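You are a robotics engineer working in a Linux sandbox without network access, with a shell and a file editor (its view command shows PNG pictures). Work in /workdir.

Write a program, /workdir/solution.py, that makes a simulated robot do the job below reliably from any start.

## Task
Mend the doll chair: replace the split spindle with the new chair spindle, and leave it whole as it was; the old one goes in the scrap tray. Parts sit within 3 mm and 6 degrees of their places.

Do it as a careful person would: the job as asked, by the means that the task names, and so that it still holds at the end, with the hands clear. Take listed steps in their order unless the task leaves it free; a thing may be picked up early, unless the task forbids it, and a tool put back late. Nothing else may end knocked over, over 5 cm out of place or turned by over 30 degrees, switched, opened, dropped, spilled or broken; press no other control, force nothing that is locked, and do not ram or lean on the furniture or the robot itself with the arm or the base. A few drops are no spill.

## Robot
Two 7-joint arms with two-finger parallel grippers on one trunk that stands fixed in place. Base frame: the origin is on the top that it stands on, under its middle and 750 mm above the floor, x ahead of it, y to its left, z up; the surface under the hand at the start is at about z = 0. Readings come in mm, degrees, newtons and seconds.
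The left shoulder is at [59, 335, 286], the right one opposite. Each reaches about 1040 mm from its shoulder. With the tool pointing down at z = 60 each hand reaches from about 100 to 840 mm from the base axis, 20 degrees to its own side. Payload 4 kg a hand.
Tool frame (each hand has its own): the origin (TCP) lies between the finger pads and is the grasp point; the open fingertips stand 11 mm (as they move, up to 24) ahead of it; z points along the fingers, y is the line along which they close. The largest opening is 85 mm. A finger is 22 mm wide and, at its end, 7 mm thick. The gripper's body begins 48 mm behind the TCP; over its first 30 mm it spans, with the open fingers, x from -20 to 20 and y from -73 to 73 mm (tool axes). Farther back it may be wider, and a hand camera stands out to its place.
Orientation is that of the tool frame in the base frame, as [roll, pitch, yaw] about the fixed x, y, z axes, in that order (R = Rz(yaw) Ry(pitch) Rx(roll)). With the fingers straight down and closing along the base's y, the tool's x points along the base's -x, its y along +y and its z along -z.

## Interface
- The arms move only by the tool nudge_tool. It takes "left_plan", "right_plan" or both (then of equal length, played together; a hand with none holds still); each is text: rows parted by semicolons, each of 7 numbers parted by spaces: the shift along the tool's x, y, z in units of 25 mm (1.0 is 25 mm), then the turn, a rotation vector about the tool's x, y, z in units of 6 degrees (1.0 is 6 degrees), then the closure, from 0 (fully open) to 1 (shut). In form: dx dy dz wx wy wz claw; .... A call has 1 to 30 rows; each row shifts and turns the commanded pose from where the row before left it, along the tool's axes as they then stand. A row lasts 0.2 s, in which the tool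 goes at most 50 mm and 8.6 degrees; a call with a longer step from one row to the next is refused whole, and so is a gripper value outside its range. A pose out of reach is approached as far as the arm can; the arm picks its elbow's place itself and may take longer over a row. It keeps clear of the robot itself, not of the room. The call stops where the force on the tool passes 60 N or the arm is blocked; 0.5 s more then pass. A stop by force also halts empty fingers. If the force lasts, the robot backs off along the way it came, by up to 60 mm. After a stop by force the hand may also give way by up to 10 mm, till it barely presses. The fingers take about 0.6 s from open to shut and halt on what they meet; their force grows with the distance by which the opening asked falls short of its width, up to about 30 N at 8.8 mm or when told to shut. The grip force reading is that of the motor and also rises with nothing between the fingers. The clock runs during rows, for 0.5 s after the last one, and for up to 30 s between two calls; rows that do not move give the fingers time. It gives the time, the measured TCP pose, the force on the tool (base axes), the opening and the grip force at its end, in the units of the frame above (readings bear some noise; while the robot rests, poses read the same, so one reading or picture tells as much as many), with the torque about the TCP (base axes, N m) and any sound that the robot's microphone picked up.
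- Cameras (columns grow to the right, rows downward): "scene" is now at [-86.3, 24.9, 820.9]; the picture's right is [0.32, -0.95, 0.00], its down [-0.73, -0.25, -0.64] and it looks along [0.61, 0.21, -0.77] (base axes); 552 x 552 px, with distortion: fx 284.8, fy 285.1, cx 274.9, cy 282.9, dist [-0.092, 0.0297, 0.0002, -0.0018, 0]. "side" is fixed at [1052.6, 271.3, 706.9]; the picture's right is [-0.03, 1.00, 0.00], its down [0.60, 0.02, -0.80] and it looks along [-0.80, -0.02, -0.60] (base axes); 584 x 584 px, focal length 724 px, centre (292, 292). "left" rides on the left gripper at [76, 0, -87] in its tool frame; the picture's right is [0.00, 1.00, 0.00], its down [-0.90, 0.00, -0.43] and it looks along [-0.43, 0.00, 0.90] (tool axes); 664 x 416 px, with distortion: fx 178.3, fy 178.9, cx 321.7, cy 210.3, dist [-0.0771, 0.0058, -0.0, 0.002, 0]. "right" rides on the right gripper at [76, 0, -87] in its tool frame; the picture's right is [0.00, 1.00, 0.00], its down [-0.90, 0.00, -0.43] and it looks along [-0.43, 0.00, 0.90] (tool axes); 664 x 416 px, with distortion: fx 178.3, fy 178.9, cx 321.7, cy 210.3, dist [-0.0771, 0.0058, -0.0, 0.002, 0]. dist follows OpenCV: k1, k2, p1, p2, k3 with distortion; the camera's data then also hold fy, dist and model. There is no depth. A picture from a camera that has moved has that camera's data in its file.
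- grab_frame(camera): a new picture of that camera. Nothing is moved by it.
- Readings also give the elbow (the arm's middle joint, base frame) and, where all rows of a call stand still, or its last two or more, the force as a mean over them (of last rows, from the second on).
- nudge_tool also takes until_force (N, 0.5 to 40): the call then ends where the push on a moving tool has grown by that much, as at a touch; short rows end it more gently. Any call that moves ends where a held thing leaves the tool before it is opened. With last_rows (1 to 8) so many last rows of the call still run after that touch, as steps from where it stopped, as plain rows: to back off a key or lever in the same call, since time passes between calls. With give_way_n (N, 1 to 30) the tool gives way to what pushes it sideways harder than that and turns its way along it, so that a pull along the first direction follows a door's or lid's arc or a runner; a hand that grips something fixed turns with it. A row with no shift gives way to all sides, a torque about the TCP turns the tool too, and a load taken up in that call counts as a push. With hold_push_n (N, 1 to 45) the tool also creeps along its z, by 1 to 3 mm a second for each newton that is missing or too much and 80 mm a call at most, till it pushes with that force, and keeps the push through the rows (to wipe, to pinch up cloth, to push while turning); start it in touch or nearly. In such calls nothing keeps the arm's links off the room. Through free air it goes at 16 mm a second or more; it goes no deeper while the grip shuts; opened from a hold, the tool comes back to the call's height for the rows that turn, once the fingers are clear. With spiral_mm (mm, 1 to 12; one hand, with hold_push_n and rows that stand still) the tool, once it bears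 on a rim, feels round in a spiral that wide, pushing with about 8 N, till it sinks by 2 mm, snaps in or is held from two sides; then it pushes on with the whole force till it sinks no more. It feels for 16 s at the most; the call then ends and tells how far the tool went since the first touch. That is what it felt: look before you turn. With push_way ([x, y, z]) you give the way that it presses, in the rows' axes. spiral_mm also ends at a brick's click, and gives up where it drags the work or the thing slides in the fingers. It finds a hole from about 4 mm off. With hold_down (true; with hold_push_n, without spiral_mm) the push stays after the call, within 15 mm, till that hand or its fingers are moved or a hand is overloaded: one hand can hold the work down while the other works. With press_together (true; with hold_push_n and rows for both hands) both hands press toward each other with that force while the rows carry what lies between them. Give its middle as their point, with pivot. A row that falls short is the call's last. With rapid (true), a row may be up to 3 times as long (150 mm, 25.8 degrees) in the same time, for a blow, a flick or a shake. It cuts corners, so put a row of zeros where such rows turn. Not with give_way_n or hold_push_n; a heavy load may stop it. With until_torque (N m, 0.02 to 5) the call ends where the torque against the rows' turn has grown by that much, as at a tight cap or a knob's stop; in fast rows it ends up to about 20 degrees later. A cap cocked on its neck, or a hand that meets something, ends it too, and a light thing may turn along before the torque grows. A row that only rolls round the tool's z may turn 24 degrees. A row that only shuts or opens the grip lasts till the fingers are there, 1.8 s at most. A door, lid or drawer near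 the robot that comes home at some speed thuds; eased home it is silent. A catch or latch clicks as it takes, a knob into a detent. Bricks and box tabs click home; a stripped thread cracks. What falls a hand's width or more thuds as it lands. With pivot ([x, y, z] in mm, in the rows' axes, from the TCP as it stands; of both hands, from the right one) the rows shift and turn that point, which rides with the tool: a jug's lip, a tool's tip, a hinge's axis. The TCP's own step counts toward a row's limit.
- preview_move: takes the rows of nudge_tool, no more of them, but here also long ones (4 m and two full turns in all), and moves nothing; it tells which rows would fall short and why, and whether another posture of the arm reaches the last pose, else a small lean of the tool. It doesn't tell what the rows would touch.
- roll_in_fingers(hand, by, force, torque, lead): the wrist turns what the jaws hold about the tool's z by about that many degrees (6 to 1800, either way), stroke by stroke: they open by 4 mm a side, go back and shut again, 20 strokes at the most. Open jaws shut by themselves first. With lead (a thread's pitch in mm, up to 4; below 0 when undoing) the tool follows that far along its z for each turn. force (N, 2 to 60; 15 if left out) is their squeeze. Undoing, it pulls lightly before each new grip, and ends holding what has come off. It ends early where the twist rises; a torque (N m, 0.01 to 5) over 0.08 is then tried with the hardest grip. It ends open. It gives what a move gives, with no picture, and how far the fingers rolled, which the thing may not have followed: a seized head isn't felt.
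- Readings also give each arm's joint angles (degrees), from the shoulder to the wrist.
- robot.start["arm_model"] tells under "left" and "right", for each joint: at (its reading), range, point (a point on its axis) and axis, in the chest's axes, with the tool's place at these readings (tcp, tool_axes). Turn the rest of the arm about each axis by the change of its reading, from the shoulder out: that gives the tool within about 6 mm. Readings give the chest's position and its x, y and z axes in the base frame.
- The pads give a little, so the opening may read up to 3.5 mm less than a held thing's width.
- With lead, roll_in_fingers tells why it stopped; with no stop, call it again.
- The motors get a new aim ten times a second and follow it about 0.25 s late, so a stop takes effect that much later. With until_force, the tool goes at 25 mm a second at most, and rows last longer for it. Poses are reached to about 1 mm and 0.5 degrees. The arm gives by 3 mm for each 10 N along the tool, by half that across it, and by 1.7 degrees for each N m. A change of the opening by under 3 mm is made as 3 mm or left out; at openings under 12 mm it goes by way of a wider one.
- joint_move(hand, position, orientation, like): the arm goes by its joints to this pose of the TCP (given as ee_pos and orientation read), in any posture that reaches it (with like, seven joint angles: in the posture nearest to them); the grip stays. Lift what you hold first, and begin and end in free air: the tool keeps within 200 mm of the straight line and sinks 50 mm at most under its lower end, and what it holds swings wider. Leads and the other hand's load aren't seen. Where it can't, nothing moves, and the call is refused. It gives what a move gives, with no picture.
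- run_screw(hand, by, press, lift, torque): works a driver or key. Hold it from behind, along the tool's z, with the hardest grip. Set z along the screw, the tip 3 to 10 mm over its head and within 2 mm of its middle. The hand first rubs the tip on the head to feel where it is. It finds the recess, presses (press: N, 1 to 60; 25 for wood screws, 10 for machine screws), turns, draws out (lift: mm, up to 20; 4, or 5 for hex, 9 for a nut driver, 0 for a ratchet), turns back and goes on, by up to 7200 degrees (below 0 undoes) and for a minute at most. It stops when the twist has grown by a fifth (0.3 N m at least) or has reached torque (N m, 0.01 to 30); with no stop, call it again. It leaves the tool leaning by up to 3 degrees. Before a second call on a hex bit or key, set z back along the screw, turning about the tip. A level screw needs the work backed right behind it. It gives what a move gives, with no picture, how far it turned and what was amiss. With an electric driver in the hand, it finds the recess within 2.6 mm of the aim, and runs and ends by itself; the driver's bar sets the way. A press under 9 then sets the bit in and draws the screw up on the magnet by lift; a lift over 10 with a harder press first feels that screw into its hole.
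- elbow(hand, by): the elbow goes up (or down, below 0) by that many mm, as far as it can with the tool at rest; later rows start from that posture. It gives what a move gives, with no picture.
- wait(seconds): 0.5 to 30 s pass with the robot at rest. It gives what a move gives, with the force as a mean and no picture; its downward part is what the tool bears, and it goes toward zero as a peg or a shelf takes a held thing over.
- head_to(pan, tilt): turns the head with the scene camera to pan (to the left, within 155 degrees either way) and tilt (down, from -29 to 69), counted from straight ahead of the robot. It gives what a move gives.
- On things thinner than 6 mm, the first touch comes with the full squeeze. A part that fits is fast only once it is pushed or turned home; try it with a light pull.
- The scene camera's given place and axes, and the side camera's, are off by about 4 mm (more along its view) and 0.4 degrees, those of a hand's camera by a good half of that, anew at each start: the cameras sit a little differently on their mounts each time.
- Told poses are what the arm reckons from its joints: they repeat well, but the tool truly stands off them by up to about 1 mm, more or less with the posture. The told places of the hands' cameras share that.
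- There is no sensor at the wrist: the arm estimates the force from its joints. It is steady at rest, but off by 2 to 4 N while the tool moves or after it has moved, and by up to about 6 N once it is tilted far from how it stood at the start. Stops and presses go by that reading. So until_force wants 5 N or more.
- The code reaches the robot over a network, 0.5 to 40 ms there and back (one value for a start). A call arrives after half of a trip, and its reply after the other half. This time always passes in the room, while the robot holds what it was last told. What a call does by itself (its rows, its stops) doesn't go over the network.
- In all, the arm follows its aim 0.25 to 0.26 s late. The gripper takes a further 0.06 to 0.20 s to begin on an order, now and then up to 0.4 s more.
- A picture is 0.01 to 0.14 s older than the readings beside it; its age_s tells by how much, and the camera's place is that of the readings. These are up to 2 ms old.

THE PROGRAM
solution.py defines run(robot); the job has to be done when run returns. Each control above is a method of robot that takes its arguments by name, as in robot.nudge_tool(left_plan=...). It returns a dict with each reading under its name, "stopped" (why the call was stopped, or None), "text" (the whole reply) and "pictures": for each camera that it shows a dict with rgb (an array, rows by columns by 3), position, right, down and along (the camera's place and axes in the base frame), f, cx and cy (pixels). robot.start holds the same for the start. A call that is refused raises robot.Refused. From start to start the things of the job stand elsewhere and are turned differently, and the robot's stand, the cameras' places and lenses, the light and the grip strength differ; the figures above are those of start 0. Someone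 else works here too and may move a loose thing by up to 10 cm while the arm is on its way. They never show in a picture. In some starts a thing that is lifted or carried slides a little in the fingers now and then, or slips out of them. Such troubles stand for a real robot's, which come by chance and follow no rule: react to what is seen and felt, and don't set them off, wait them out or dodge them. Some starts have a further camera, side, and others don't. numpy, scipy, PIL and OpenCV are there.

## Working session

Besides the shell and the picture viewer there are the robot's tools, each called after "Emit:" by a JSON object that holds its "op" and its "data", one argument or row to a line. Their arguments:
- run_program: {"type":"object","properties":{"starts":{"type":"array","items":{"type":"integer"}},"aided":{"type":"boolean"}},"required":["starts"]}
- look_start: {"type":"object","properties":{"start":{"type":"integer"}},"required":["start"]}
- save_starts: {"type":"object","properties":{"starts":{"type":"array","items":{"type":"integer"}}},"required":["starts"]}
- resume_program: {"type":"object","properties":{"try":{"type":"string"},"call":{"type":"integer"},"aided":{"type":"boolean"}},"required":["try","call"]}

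Start 0 reads:
t: 0.0
left_ee_pos: [368.3, 489.3, 382.5]
left_orientation: [-180.0, 0.0, 180.0]
left_force: [0.0, 0.0, 0.0]
left_wrist_torque: [0.0, 0.0, 0.0]
left_grip_width: 85.3
left_finger_force: 0.1
left_joint angles: [-6.7, 4.1, 22.9, 88.6, -1.6, 87.6, -150.4]
left_elbow: [91.9, 340.2, 705.1]
right_ee_pos: [376.0, 20.5, 434.6]
right_orientation: [179.9, 0.0, 179.9]
right_force: [0.0, 0.0, 0.0]
right_wrist_torque: [0.0, 0.0, 0.0]
right_grip_width: 85.3
right_finger_force: 0.1
right_joint angles: [48.7, 23.1, 1.6, 53.7, -0.7, 103.1, 132.5]
right_elbow: [173.1, -208.9, 673.1]
chest position: [-0.1, 0.1, 285.8]
chest axes: [[1.0, 0.0, 0.0], [0.0, 1.0, 0.0], [0.0, 0.0, 1.0]]
head pan, tilt: [18.7, 50.1]
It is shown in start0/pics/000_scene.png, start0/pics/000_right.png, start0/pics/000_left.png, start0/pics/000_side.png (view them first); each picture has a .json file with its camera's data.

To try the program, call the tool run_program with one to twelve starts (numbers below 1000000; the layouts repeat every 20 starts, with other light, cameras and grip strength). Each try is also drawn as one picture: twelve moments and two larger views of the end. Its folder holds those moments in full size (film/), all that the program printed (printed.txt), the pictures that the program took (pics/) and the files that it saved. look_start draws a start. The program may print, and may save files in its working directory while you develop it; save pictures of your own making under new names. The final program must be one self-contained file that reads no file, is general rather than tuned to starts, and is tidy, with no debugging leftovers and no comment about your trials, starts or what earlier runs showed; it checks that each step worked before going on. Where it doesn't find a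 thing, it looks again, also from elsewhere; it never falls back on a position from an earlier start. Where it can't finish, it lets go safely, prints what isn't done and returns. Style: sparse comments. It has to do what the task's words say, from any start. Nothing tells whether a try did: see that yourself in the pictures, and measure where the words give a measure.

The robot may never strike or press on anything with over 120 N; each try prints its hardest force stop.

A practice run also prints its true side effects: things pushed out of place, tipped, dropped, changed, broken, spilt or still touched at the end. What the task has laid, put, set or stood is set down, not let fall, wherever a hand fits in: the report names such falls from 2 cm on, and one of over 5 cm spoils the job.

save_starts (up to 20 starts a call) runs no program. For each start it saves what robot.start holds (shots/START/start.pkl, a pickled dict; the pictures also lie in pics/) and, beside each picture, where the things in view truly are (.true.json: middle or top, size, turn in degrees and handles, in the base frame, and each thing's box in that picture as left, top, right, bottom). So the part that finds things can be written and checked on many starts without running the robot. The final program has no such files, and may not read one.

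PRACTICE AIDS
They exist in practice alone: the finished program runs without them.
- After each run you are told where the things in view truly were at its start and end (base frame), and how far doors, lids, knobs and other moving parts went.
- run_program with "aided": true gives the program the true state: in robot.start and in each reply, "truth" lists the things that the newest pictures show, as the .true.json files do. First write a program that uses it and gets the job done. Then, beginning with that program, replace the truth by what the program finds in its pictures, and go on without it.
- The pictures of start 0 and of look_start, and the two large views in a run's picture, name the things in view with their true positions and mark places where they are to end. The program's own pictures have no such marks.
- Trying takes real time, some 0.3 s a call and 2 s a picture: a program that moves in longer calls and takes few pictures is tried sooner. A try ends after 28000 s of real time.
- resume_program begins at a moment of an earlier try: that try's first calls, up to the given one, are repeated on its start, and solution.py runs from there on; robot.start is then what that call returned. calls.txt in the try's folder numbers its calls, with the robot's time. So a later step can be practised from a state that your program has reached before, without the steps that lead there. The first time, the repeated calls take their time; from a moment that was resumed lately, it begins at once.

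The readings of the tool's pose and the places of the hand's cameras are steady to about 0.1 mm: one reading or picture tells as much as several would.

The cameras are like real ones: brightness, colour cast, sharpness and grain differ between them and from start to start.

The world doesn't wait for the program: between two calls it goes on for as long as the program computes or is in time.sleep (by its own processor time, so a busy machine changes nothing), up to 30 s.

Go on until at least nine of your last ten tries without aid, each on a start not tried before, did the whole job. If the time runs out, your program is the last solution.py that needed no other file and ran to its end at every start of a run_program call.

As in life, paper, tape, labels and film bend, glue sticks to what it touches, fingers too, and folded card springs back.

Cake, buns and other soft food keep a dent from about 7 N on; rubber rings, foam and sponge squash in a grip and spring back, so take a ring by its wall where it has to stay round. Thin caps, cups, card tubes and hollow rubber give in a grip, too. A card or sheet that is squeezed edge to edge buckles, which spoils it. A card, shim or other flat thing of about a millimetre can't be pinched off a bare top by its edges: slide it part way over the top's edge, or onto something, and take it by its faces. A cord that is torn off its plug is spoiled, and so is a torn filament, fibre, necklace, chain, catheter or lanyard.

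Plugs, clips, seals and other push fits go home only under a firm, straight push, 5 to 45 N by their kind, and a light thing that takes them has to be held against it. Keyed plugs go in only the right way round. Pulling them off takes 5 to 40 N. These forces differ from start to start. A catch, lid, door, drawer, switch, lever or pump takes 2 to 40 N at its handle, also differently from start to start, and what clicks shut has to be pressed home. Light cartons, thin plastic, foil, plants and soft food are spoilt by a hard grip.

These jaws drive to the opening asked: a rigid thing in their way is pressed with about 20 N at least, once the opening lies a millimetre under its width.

```bash
cd /workdir; ls -laR . | head -50; cat start0/pics/*.json | head -150; nproc; python3 -V
```

```text
.:
total 16
drwxr-xr-x  4 agent agent 4096 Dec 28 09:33 .
drwxr-xr-x 22 root  root  4096 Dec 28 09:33 ..
drwxr-xr-x  2 agent agent 4096 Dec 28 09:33 pics
drwxr-xr-x  3 agent agent 4096 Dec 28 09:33 start0

./pics:
total 8
drwxr-xr-x 2 agent agent 4096 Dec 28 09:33 .
drwxr-xr-x 4 agent agent 4096 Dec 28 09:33 ..

./start0:
total 12
drwxr-xr-x 3 agent agent 4096 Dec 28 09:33 .
drwxr-xr-x 4 agent agent 4096 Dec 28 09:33 ..
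drwxr-xr-x 2 agent agent 4096 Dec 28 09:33 pics

./start0/pics:
total 1836
drwxr-xr-x 2 agent agent   4096 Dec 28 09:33 .
drwxr-xr-x 3 agent agent   4096 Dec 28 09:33 ..
-rw-r--r-- 1 agent agent    265 Jan  1  1970 000_left.json
-rw-r--r-- 1 agent agent 419630 Jan  1  1970 000_left.png
-rw-r--r-- 1 agent agent    266 Jan  1  1970 000_right.json
-rw-r--r-- 1 agent agent 395796 Jan  1  1970 000_right.png
-rw-r--r-- 1 agent agent    270 Jan  1  1970 000_scene.json
-rw-r--r-- 1 agent agent 474195 Jan  1  1970 000_scene.png
-rw-r--r-- 1 agent agent    195 Jan  1  1970 000_side.json
-rw-r--r-- 1 agent agent 558684 Jan  1  1970 000_side.png
{"position": [292.6, 489.4, 469.8], "right": [-0.0002, 1.0, -0.0001], "down": [0.9027, 0.0002, 0.4303], "along": [0.4303, 0.0, -0.9027], "f": 178.3, "cx": 321.7, "cy": 210.3, "fy": 178.9, "dist": [-0.0771, 0.0058, -0.0, 0.002, 0], "model": "radial", "age_s": 0.041}{"position": [301.2, 21.0, 520.8], "right": [0.0021, 1.0, 0.0013], "down": [0.9025, -0.0025, 0.4307], "along": [0.4307, 0.0002, -0.9025], "f": 178.3, "cx": 321.7, "cy": 210.3, "fy": 178.9, "dist": [-0.0771, 0.0058, -0.0, 0.002, 0], "model": "radial", "age_s": 0.031}{"position": [-86.3, 24.9, 820.9], "right": [0.32, -0.9474, 0.0], "down": [-0.7266, -0.2454, -0.6418], "along": [0.6081, 0.2054, -0.7669], "f": 284.8, "cx": 274.9, "cy": 282.9, "fy": 285.1, "dist": [-0.092, 0.0297, 0.0002, -0.0018, 0], "model": "radial", "age_s": 0.027}{"position": [1052.6, 271.3, 706.9], "right": [-0.0303, 0.9995, 0.0], "down": [0.5959, 0.018, -0.8029], "along": [-0.8025, -0.0243, -0.5961], "f": 723.9, "cx": 292.0, "cy": 292.0, "age_s": 0.085}2
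Python 3.13.15
```

View /workdir/start0/pics/000_scene.png

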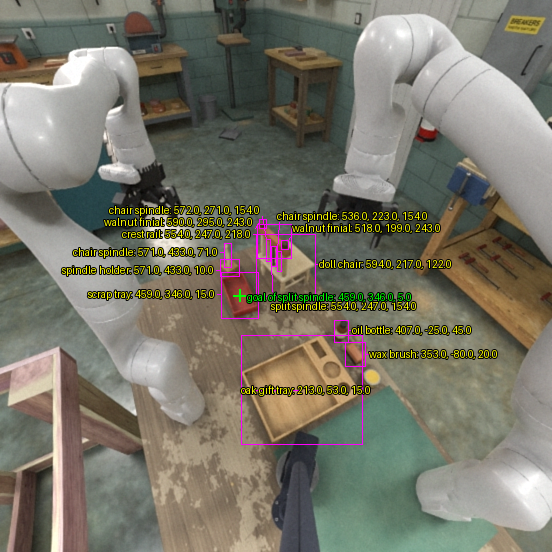

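View /workdir/start0/pics/000_side.png

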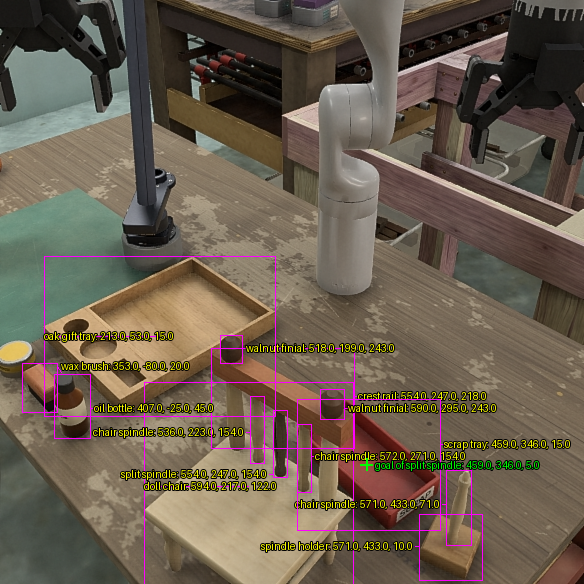

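View /workdir/start0/pics/000_right.png

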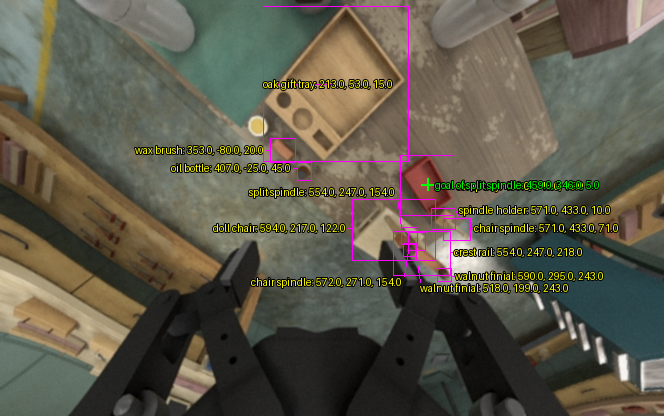

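View /workdir/start0/pics/000_left.png

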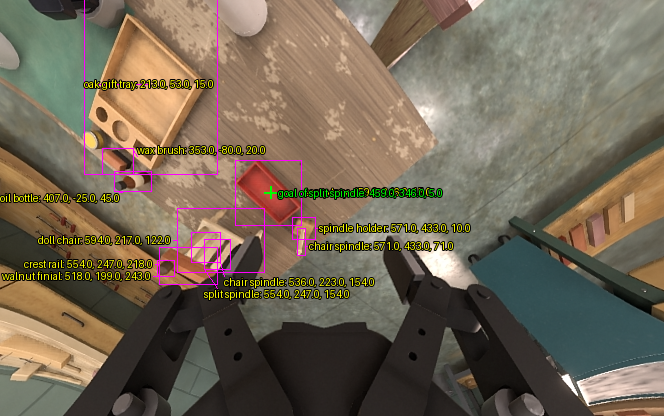

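Emit:
{"op": "save_starts", "data": {
  "starts": [0,1,2,3,4,5,6,7,8,9,10,11,12,13,14,15,16,17,18,19]
}}

```text
shots/0: start.pkl, pics/000_scene.true.json, pics/000_right.true.json, pics/000_left.true.json, pics/000_side.true.json
shots/1: start.pkl, pics/000_scene.true.json, pics/000_right.true.json, pics/000_left.true.json, pics/000_side.true.json
shots/2: start.pkl, pics/000_scene.true.json, pics/000_right.true.json, pics/000_left.true.json, pics/000_side.true.json
shots/3: start.pkl, pics/000_scene.true.json, pics/000_right.true.json, pics/000_left.true.json, pics/000_side.true.json
shots/4: start.pkl, pics/000_scene.true.json, pics/000_right.true.json, pics/000_left.true.json, pics/000_side.true.json
shots/5: start.pkl, pics/000_scene.true.json, pics/000_right.true.json, pics/000_left.true.json, pics/000_side.true.json
shots/6: start.pkl, pics/000_scene.true.json, pics/000_right.true.json, pics/000_left.true.json, pics/000_side.true.json
shots/7: start.pkl, pics/000_scene.true.json, pics/000_right.true.json, pics/000_left.true.json, pics/000_side.true.json
shots/8: start.pkl, pics/000_scene.true.json, pics/000_right.true.json, pics/000_left.true.json, pics/000_side.true.json
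shots/9: start.pkl, pics/000_scene.true.json, pics/000_right.true.json, pics/000_left.true.json, pics/000_side.true.json
shots/10: start.pkl, pics/000_scene.true.json, pics/000_right.true.json, pics/000_left.true.json, pics/000_side.true.json
shots/11: start.pkl, pics/000_scene.true.json, pics/000_right.true.json, pics/000_left.true.json, pics/000_side.true.json
shots/12: start.pkl, pics/000_scene.true.json, pics/000_right.true.json, pics/000_left.true.json, pics/000_side.true.json
shots/13: start.pkl, pics/000_scene.true.json, pics/000_right.true.json, pics/000_left.true.json, pics/000_side.true.json
shots/14: start.pkl, pics/000_scene.true.json, pics/000_right.true.json, pics/000_left.true.json, pics/000_side.true.json
shots/15: start.pkl, pics/000_scene.true.json, pics/000_right.true.json, pics/000_left.true.json, pics/000_side.true.json
shots/16: start.pkl, pics/000_scene.true.json, pics/000_right.true.json, pics/000_left.true.json, pics/000_side.true.json
shots/17: start.pkl, pics/000_scene.true.json, pics/000_right.true.json, pics/000_left.true.json, pics/000_side.true.json
shots/18: start.pkl, pics/000_scene.true.json, pics/000_right.true.json, pics/000_left.true.json, pics/000_side.true.json
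shots/19: start.pkl, pics/000_scene.true.json, pics/000_right.true.json, pics/000_left.true.json, pics/000_side.true.json
```

```bash
cd /workdir; ls shots/0 shots/0/pics; cat shots/0/pics/000_side.true.json; echo; python3 -c "
import pickle
s=pickle.load(open('shots/0/start.pkl','rb'))
for k,v in s.items():
    if k=='pictures':
        for c,p in v.items(): print(c,{a:(b if a!='rgb' else b.shape) for a,b in p.items()})
    else: print(k,':',v)
"
```

```text
shots/0:
pics
start.pkl

shots/0/pics:
000_left.json
000_left.png
000_left.true.json
000_right.json
000_right.png
000_right.true.json
000_scene.json
000_scene.png
000_scene.true.json
000_side.json
000_side.png
000_side.true.json
{"time_s": 0.0, "things": [{"name": "doll chair", "centre": [594.0, 217.0, 122.0], "size": [156.0, 140.0, 243.0], "yaw": 54.0, "tilt": 0, "foot_top_z": [0.0, 243.0], "box": [144, 382, 353, 584]}, {"name": "chair spindle", "centre": [536.0, 223.0, 154.0], "size": [14.0, 14.0, 126.0], "yaw": 54.0, "tilt": 0, "foot_top_z": [91.0, 217.0], "box": [250, 396, 264, 463]}, {"name": "chair spindle", "centre": [571.0, 433.0, 71.0], "size": [14.0, 14.0, 126.0], "yaw": 63.0, "tilt": 0, "foot_top_z": [8.0, 134.0], "box": [446, 470, 471, 545]}, {"name": "chair spindle", "centre": [572.0, 271.0, 154.0], "size": [14.0, 14.0, 126.0], "yaw": 54.0, "tilt": 0, "foot_top_z": [91.0, 217.0], "box": [297, 424, 311, 492]}, {"name": "crest rail", "centre": [554.0, 247.0, 218.0], "size": [156.0, 20.0, 26.0], "yaw": 54.0, "tilt": 0, "foot_top_z": [205.0, 231.0], "box": [211, 348, 354, 448]}, {"name": "walnut finial", "centre": [518.0, 199.0, 243.0], "size": [21.0, 21.0, 23.0], "yaw": 54.0, "tilt": 0, "foot_top_z": [231.0, 254.0], "box": [220, 335, 242, 363]}, {"name": "walnut finial", "centre": [590.0, 295.0, 243.0],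 "size": [21.0, 21.0, 23.0], "yaw": 54.0, "tilt": 0, "foot_top_z": [231.0, 254.0], "box": [320, 389, 344, 419]}, {"name": "split spindle", "centre": [554.0, 247.0, 154.0], "size": [14.0, 14.0, 126.0], "yaw": 54.0, "tilt": 0, "foot_top_z": [91.0, 217.0], "box": [273, 410, 287, 477]}, {"name": "chair scrap", "top": [459.0, 346.0, 5.0], "size": [75.0, 155.0], "yaw": 130.0}, {"name": "oil bottle", "centre": [407.0, -25.0, 45.0], "size": [35.0, 35.0, 89.0], "yaw": 45.0, "tilt": 0, "foot_top_z": [0.0, 89.0], "box": [54, 374, 90, 438]}, {"name": "scrap tray", "centre": [459.0, 346.0, 15.0], "size": [85.0, 165.0, 30.0], "yaw": 130.0, "tilt": 0, "foot_top_z": [0.0, 30.0], "box": [297, 399, 440, 530]}, {"name": "wax brush", "centre": [353.0, -80.0, 20.0], "size": [60.0, 28.0, 40.0], "yaw": 45.0, "tilt": 0, "foot_top_z": [0.0, 40.0], "box": [22, 363, 57, 412]}, {"name": "spindle holder", "centre": [571.0, 433.0, 10.0], "size": [52.0, 52.0, 20.0], "yaw": 63.0, "tilt": 0, "foot_top_z": [0.0, 20.0], "box": [419, 514, 482, 580]}, {"name": "oak gift tray", "centre": [213.0, 53.0, 15.0], "size": [206.0, 272.0, 30.0], "yaw": 45.0, "tilt": 0, "foot_top_z": [0.0, 30.0], "box": [44, 256, 275, 416]}]}
stopped : None
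text : t: 0.0
left_ee_pos: [368.3, 489.3, 382.5]
left_orientation: [-180.0, 0.0, 180.0]
left_force: [0.0, 0.0, 0.0]
left_wrist_torque: [0.0, 0.0, 0.0]
left_grip_width: 85.3
left_finger_force: 0.1
left_joint angles: [-6.7, 4.1, 22.9, 88.6, -1.6, 87.6, -150.4]
left_elbow: [91.9, 340.2, 705.1]
right_ee_pos: [376.0, 20.5, 434.6]
right_orientation: [179.9, 0.0, 179.9]
right_force: [0.0, 0.0, 0.0]
right_wrist_torque: [0.0, 0.0, 0.0]
right_grip_width: 85.3
right_finger_force: 0.1
right_joint angles: [48.7, 23.1, 1.6, 53.7, -0.7, 103.1, 132.5]
right_elbow: [173.1, -208.9, 673.1]
chest position: [-0.1, 0.1, 285.8]
chest axes: [[1.0, 0.0, 0.0], [0.0, 1.0, 0.0], [0.0, 0.0, 1.0]]
head pan, tilt: [18.7, 50.1]
t : 0.0
left_ee_pos : [368.3, 489.3, 382.5]
left_orientation : [-180.0, 0.0, 180.0]
left_force : [0.0, 0.0, 0.0]
left_wrist_torque : [0.0, 0.0, 0.0]
left_grip_width : 85.3
left_finger_force : 0.1
left_joint angles : [-6.7, 4.1, 22.9, 88.6, -1.6, 87.6, -150.4]
left_elbow : [91.9, 340.2, 705.1]
right_ee_pos : [376.0, 20.5, 434.6]
right_orientation : [179.9, 0.0, 179.9]
right_force : [0.0, 0.0, 0.0]
right_wrist_torque : [0.0, 0.0, 0.0]
right_grip_width : 85.3
right_finger_force : 0.1
right_joint angles : [48.7, 23.1, 1.6, 53.7, -0.7, 103.1, 132.5]
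right_elbow : [173.1, -208.9, 673.1]
chest position : [-0.1, 0.1, 285.8]
chest axes : [[1.0, 0.0, 0.0], [0.0, 1.0, 0.0], [0.0, 0.0, 1.0]]
head pan, tilt : [18.7, 50.1]
scene {'position': array([-86.3,  24.9, 820.9]), 'right': array([ 0.32  , -0.9474,  0.    ]), 'down': array([-0.7266, -0.2454, -0.6418]), 'along': array([ 0.6081,  0.2054, -0.7669]), 'f': 284.8, 'cx': 274.9, 'cy': 282.9, 'fy': 285.1, 'dist': array([-0.092 ,  0.0297,  0.0002, -0.0018,  0.    ]), 'model': 'radial', 'age_s': 0.027, 'rgb': (552, 552, 3)}
right {'position': array([301.2,  21. , 520.8]), 'right': array([0.0021, 1.    , 0.0013]), 'down': array([ 0.9025, -0.0025,  0.4307]), 'along': array([ 4.307e-01,  2.000e-04, -9.025e-01]), 'f': 178.3, 'cx': 321.7, 'cy': 210.3, 'fy': 178.9, 'dist': array([-0.0771,  0.0058, -0.    ,  0.002 ,  0.    ]), 'model': 'radial', 'age_s': 0.031, 'rgb': (416, 664, 3)}
left {'position': array([292.6, 489.4, 469.8]), 'right': array([-2.e-04,  1.e+00, -1.e-04]), 'down': array([9.027e-01, 2.000e-04, 4.303e-01]), 'along': array([ 0.4303,  0.    , -0.9027]), 'f': 178.3, 'cx': 321.7, 'cy': 210.3, 'fy': 178.9, 'dist': array([-0.0771,  0.0058, -0.    ,  0.002 ,  0.    ]), 'model': 'radial', 'age_s': 0.041, 'rgb': (416, 664, 3)}
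side {'position': array([1052.6,  271.3,  706.9]), 'right': array([-0.0303,  0.9995,  0.    ]), 'down': array([ 0.5959,  0.018 , -0.8029]), 'along': array([-0.8025, -0.0243, -0.5961]), 'f': 723.9, 'cx': 292.0, 'cy': 292.0, 'age_s': 0.085, 'rgb': (584, 584, 3)}
arm_model : {'left': {'at': [-6.72, 4.13, 22.92, 88.57, -1.62, 87.61, -150.37], 'range': [[-175.0, 175.0], [-126.0, 126.0], [-175.0, 175.0], [2.0, 145.0], [-175.0, 175.0], [-117.0, 117.0], [-175.0, 175.0]], 'point': [[60.0, 330.0, -128.3], [59.4, 335.3, 0.0], [73.7, 343.4, 209.9], [91.9, 339.7, 419.5], [276.0, 437.1, 410.7], [368.1, 489.3, 406.3], [368.2, 489.2, 238.8]], 'axis': [[0.0, 0.0, -1.0], [-0.117, 0.9931, 0.0], [0.0715, 0.0084, 0.9974], [-0.4934, 0.8693, 0.028], [0.8684, 0.4942, -0.0415], [-0.4946, 0.8691, -0.0001], [0.0002, 0.0, -1.0]], 'slides': [False, False, False, False, False, False, False], 'tcp': [368.2, 489.2, 96.8], 'tool_axes': [[-1.0, -0.0002, -0.0002], [-0.0002, 1.0, -0.0001], [0.0002, 0.0, -1.0]]}, 'right': {'at': [48.67, 23.13, 1.61, 53.71, -0.66, 103.08, 132.54], 'range': [[-175.0, 175.0], [-126.0, 126.0], [-175.0, 175.0], [2.0, 145.0], [-175.0, 175.0], [-117.0, 117.0], [-175.0, 175.0]], 'point': [[60.0, -330.0, -128.3], [64.0, -333.6, 0.0], [123.4, -275.7, 193.5], [173.3, -209.3, 386.9], [306.2, -55.7, 434.3], [376.0, 20.2, 458.4], [376.0, 20.5, 290.9]], 'axis': [[0.0, 0.0, 1.0], [-0.7509, 0.6605, 0.0], [-0.2595, -0.295, -0.9196], [-0.7335, 0.6796, -0.011], [-0.6599, -0.716, -0.2277], [-0.7353, 0.6777, 0.0002], [-0.0009, -0.0012, 1.0]], 'slides': [False, False, False, False, False, False, False], 'tcp': [376.1, 20.7, 148.9], 'tool_axes': [[-1.0, 0.0022, -0.0009], [0.0022, 1.0, 0.0012], [0.0009, 0.0012, -1.0]]}}
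```

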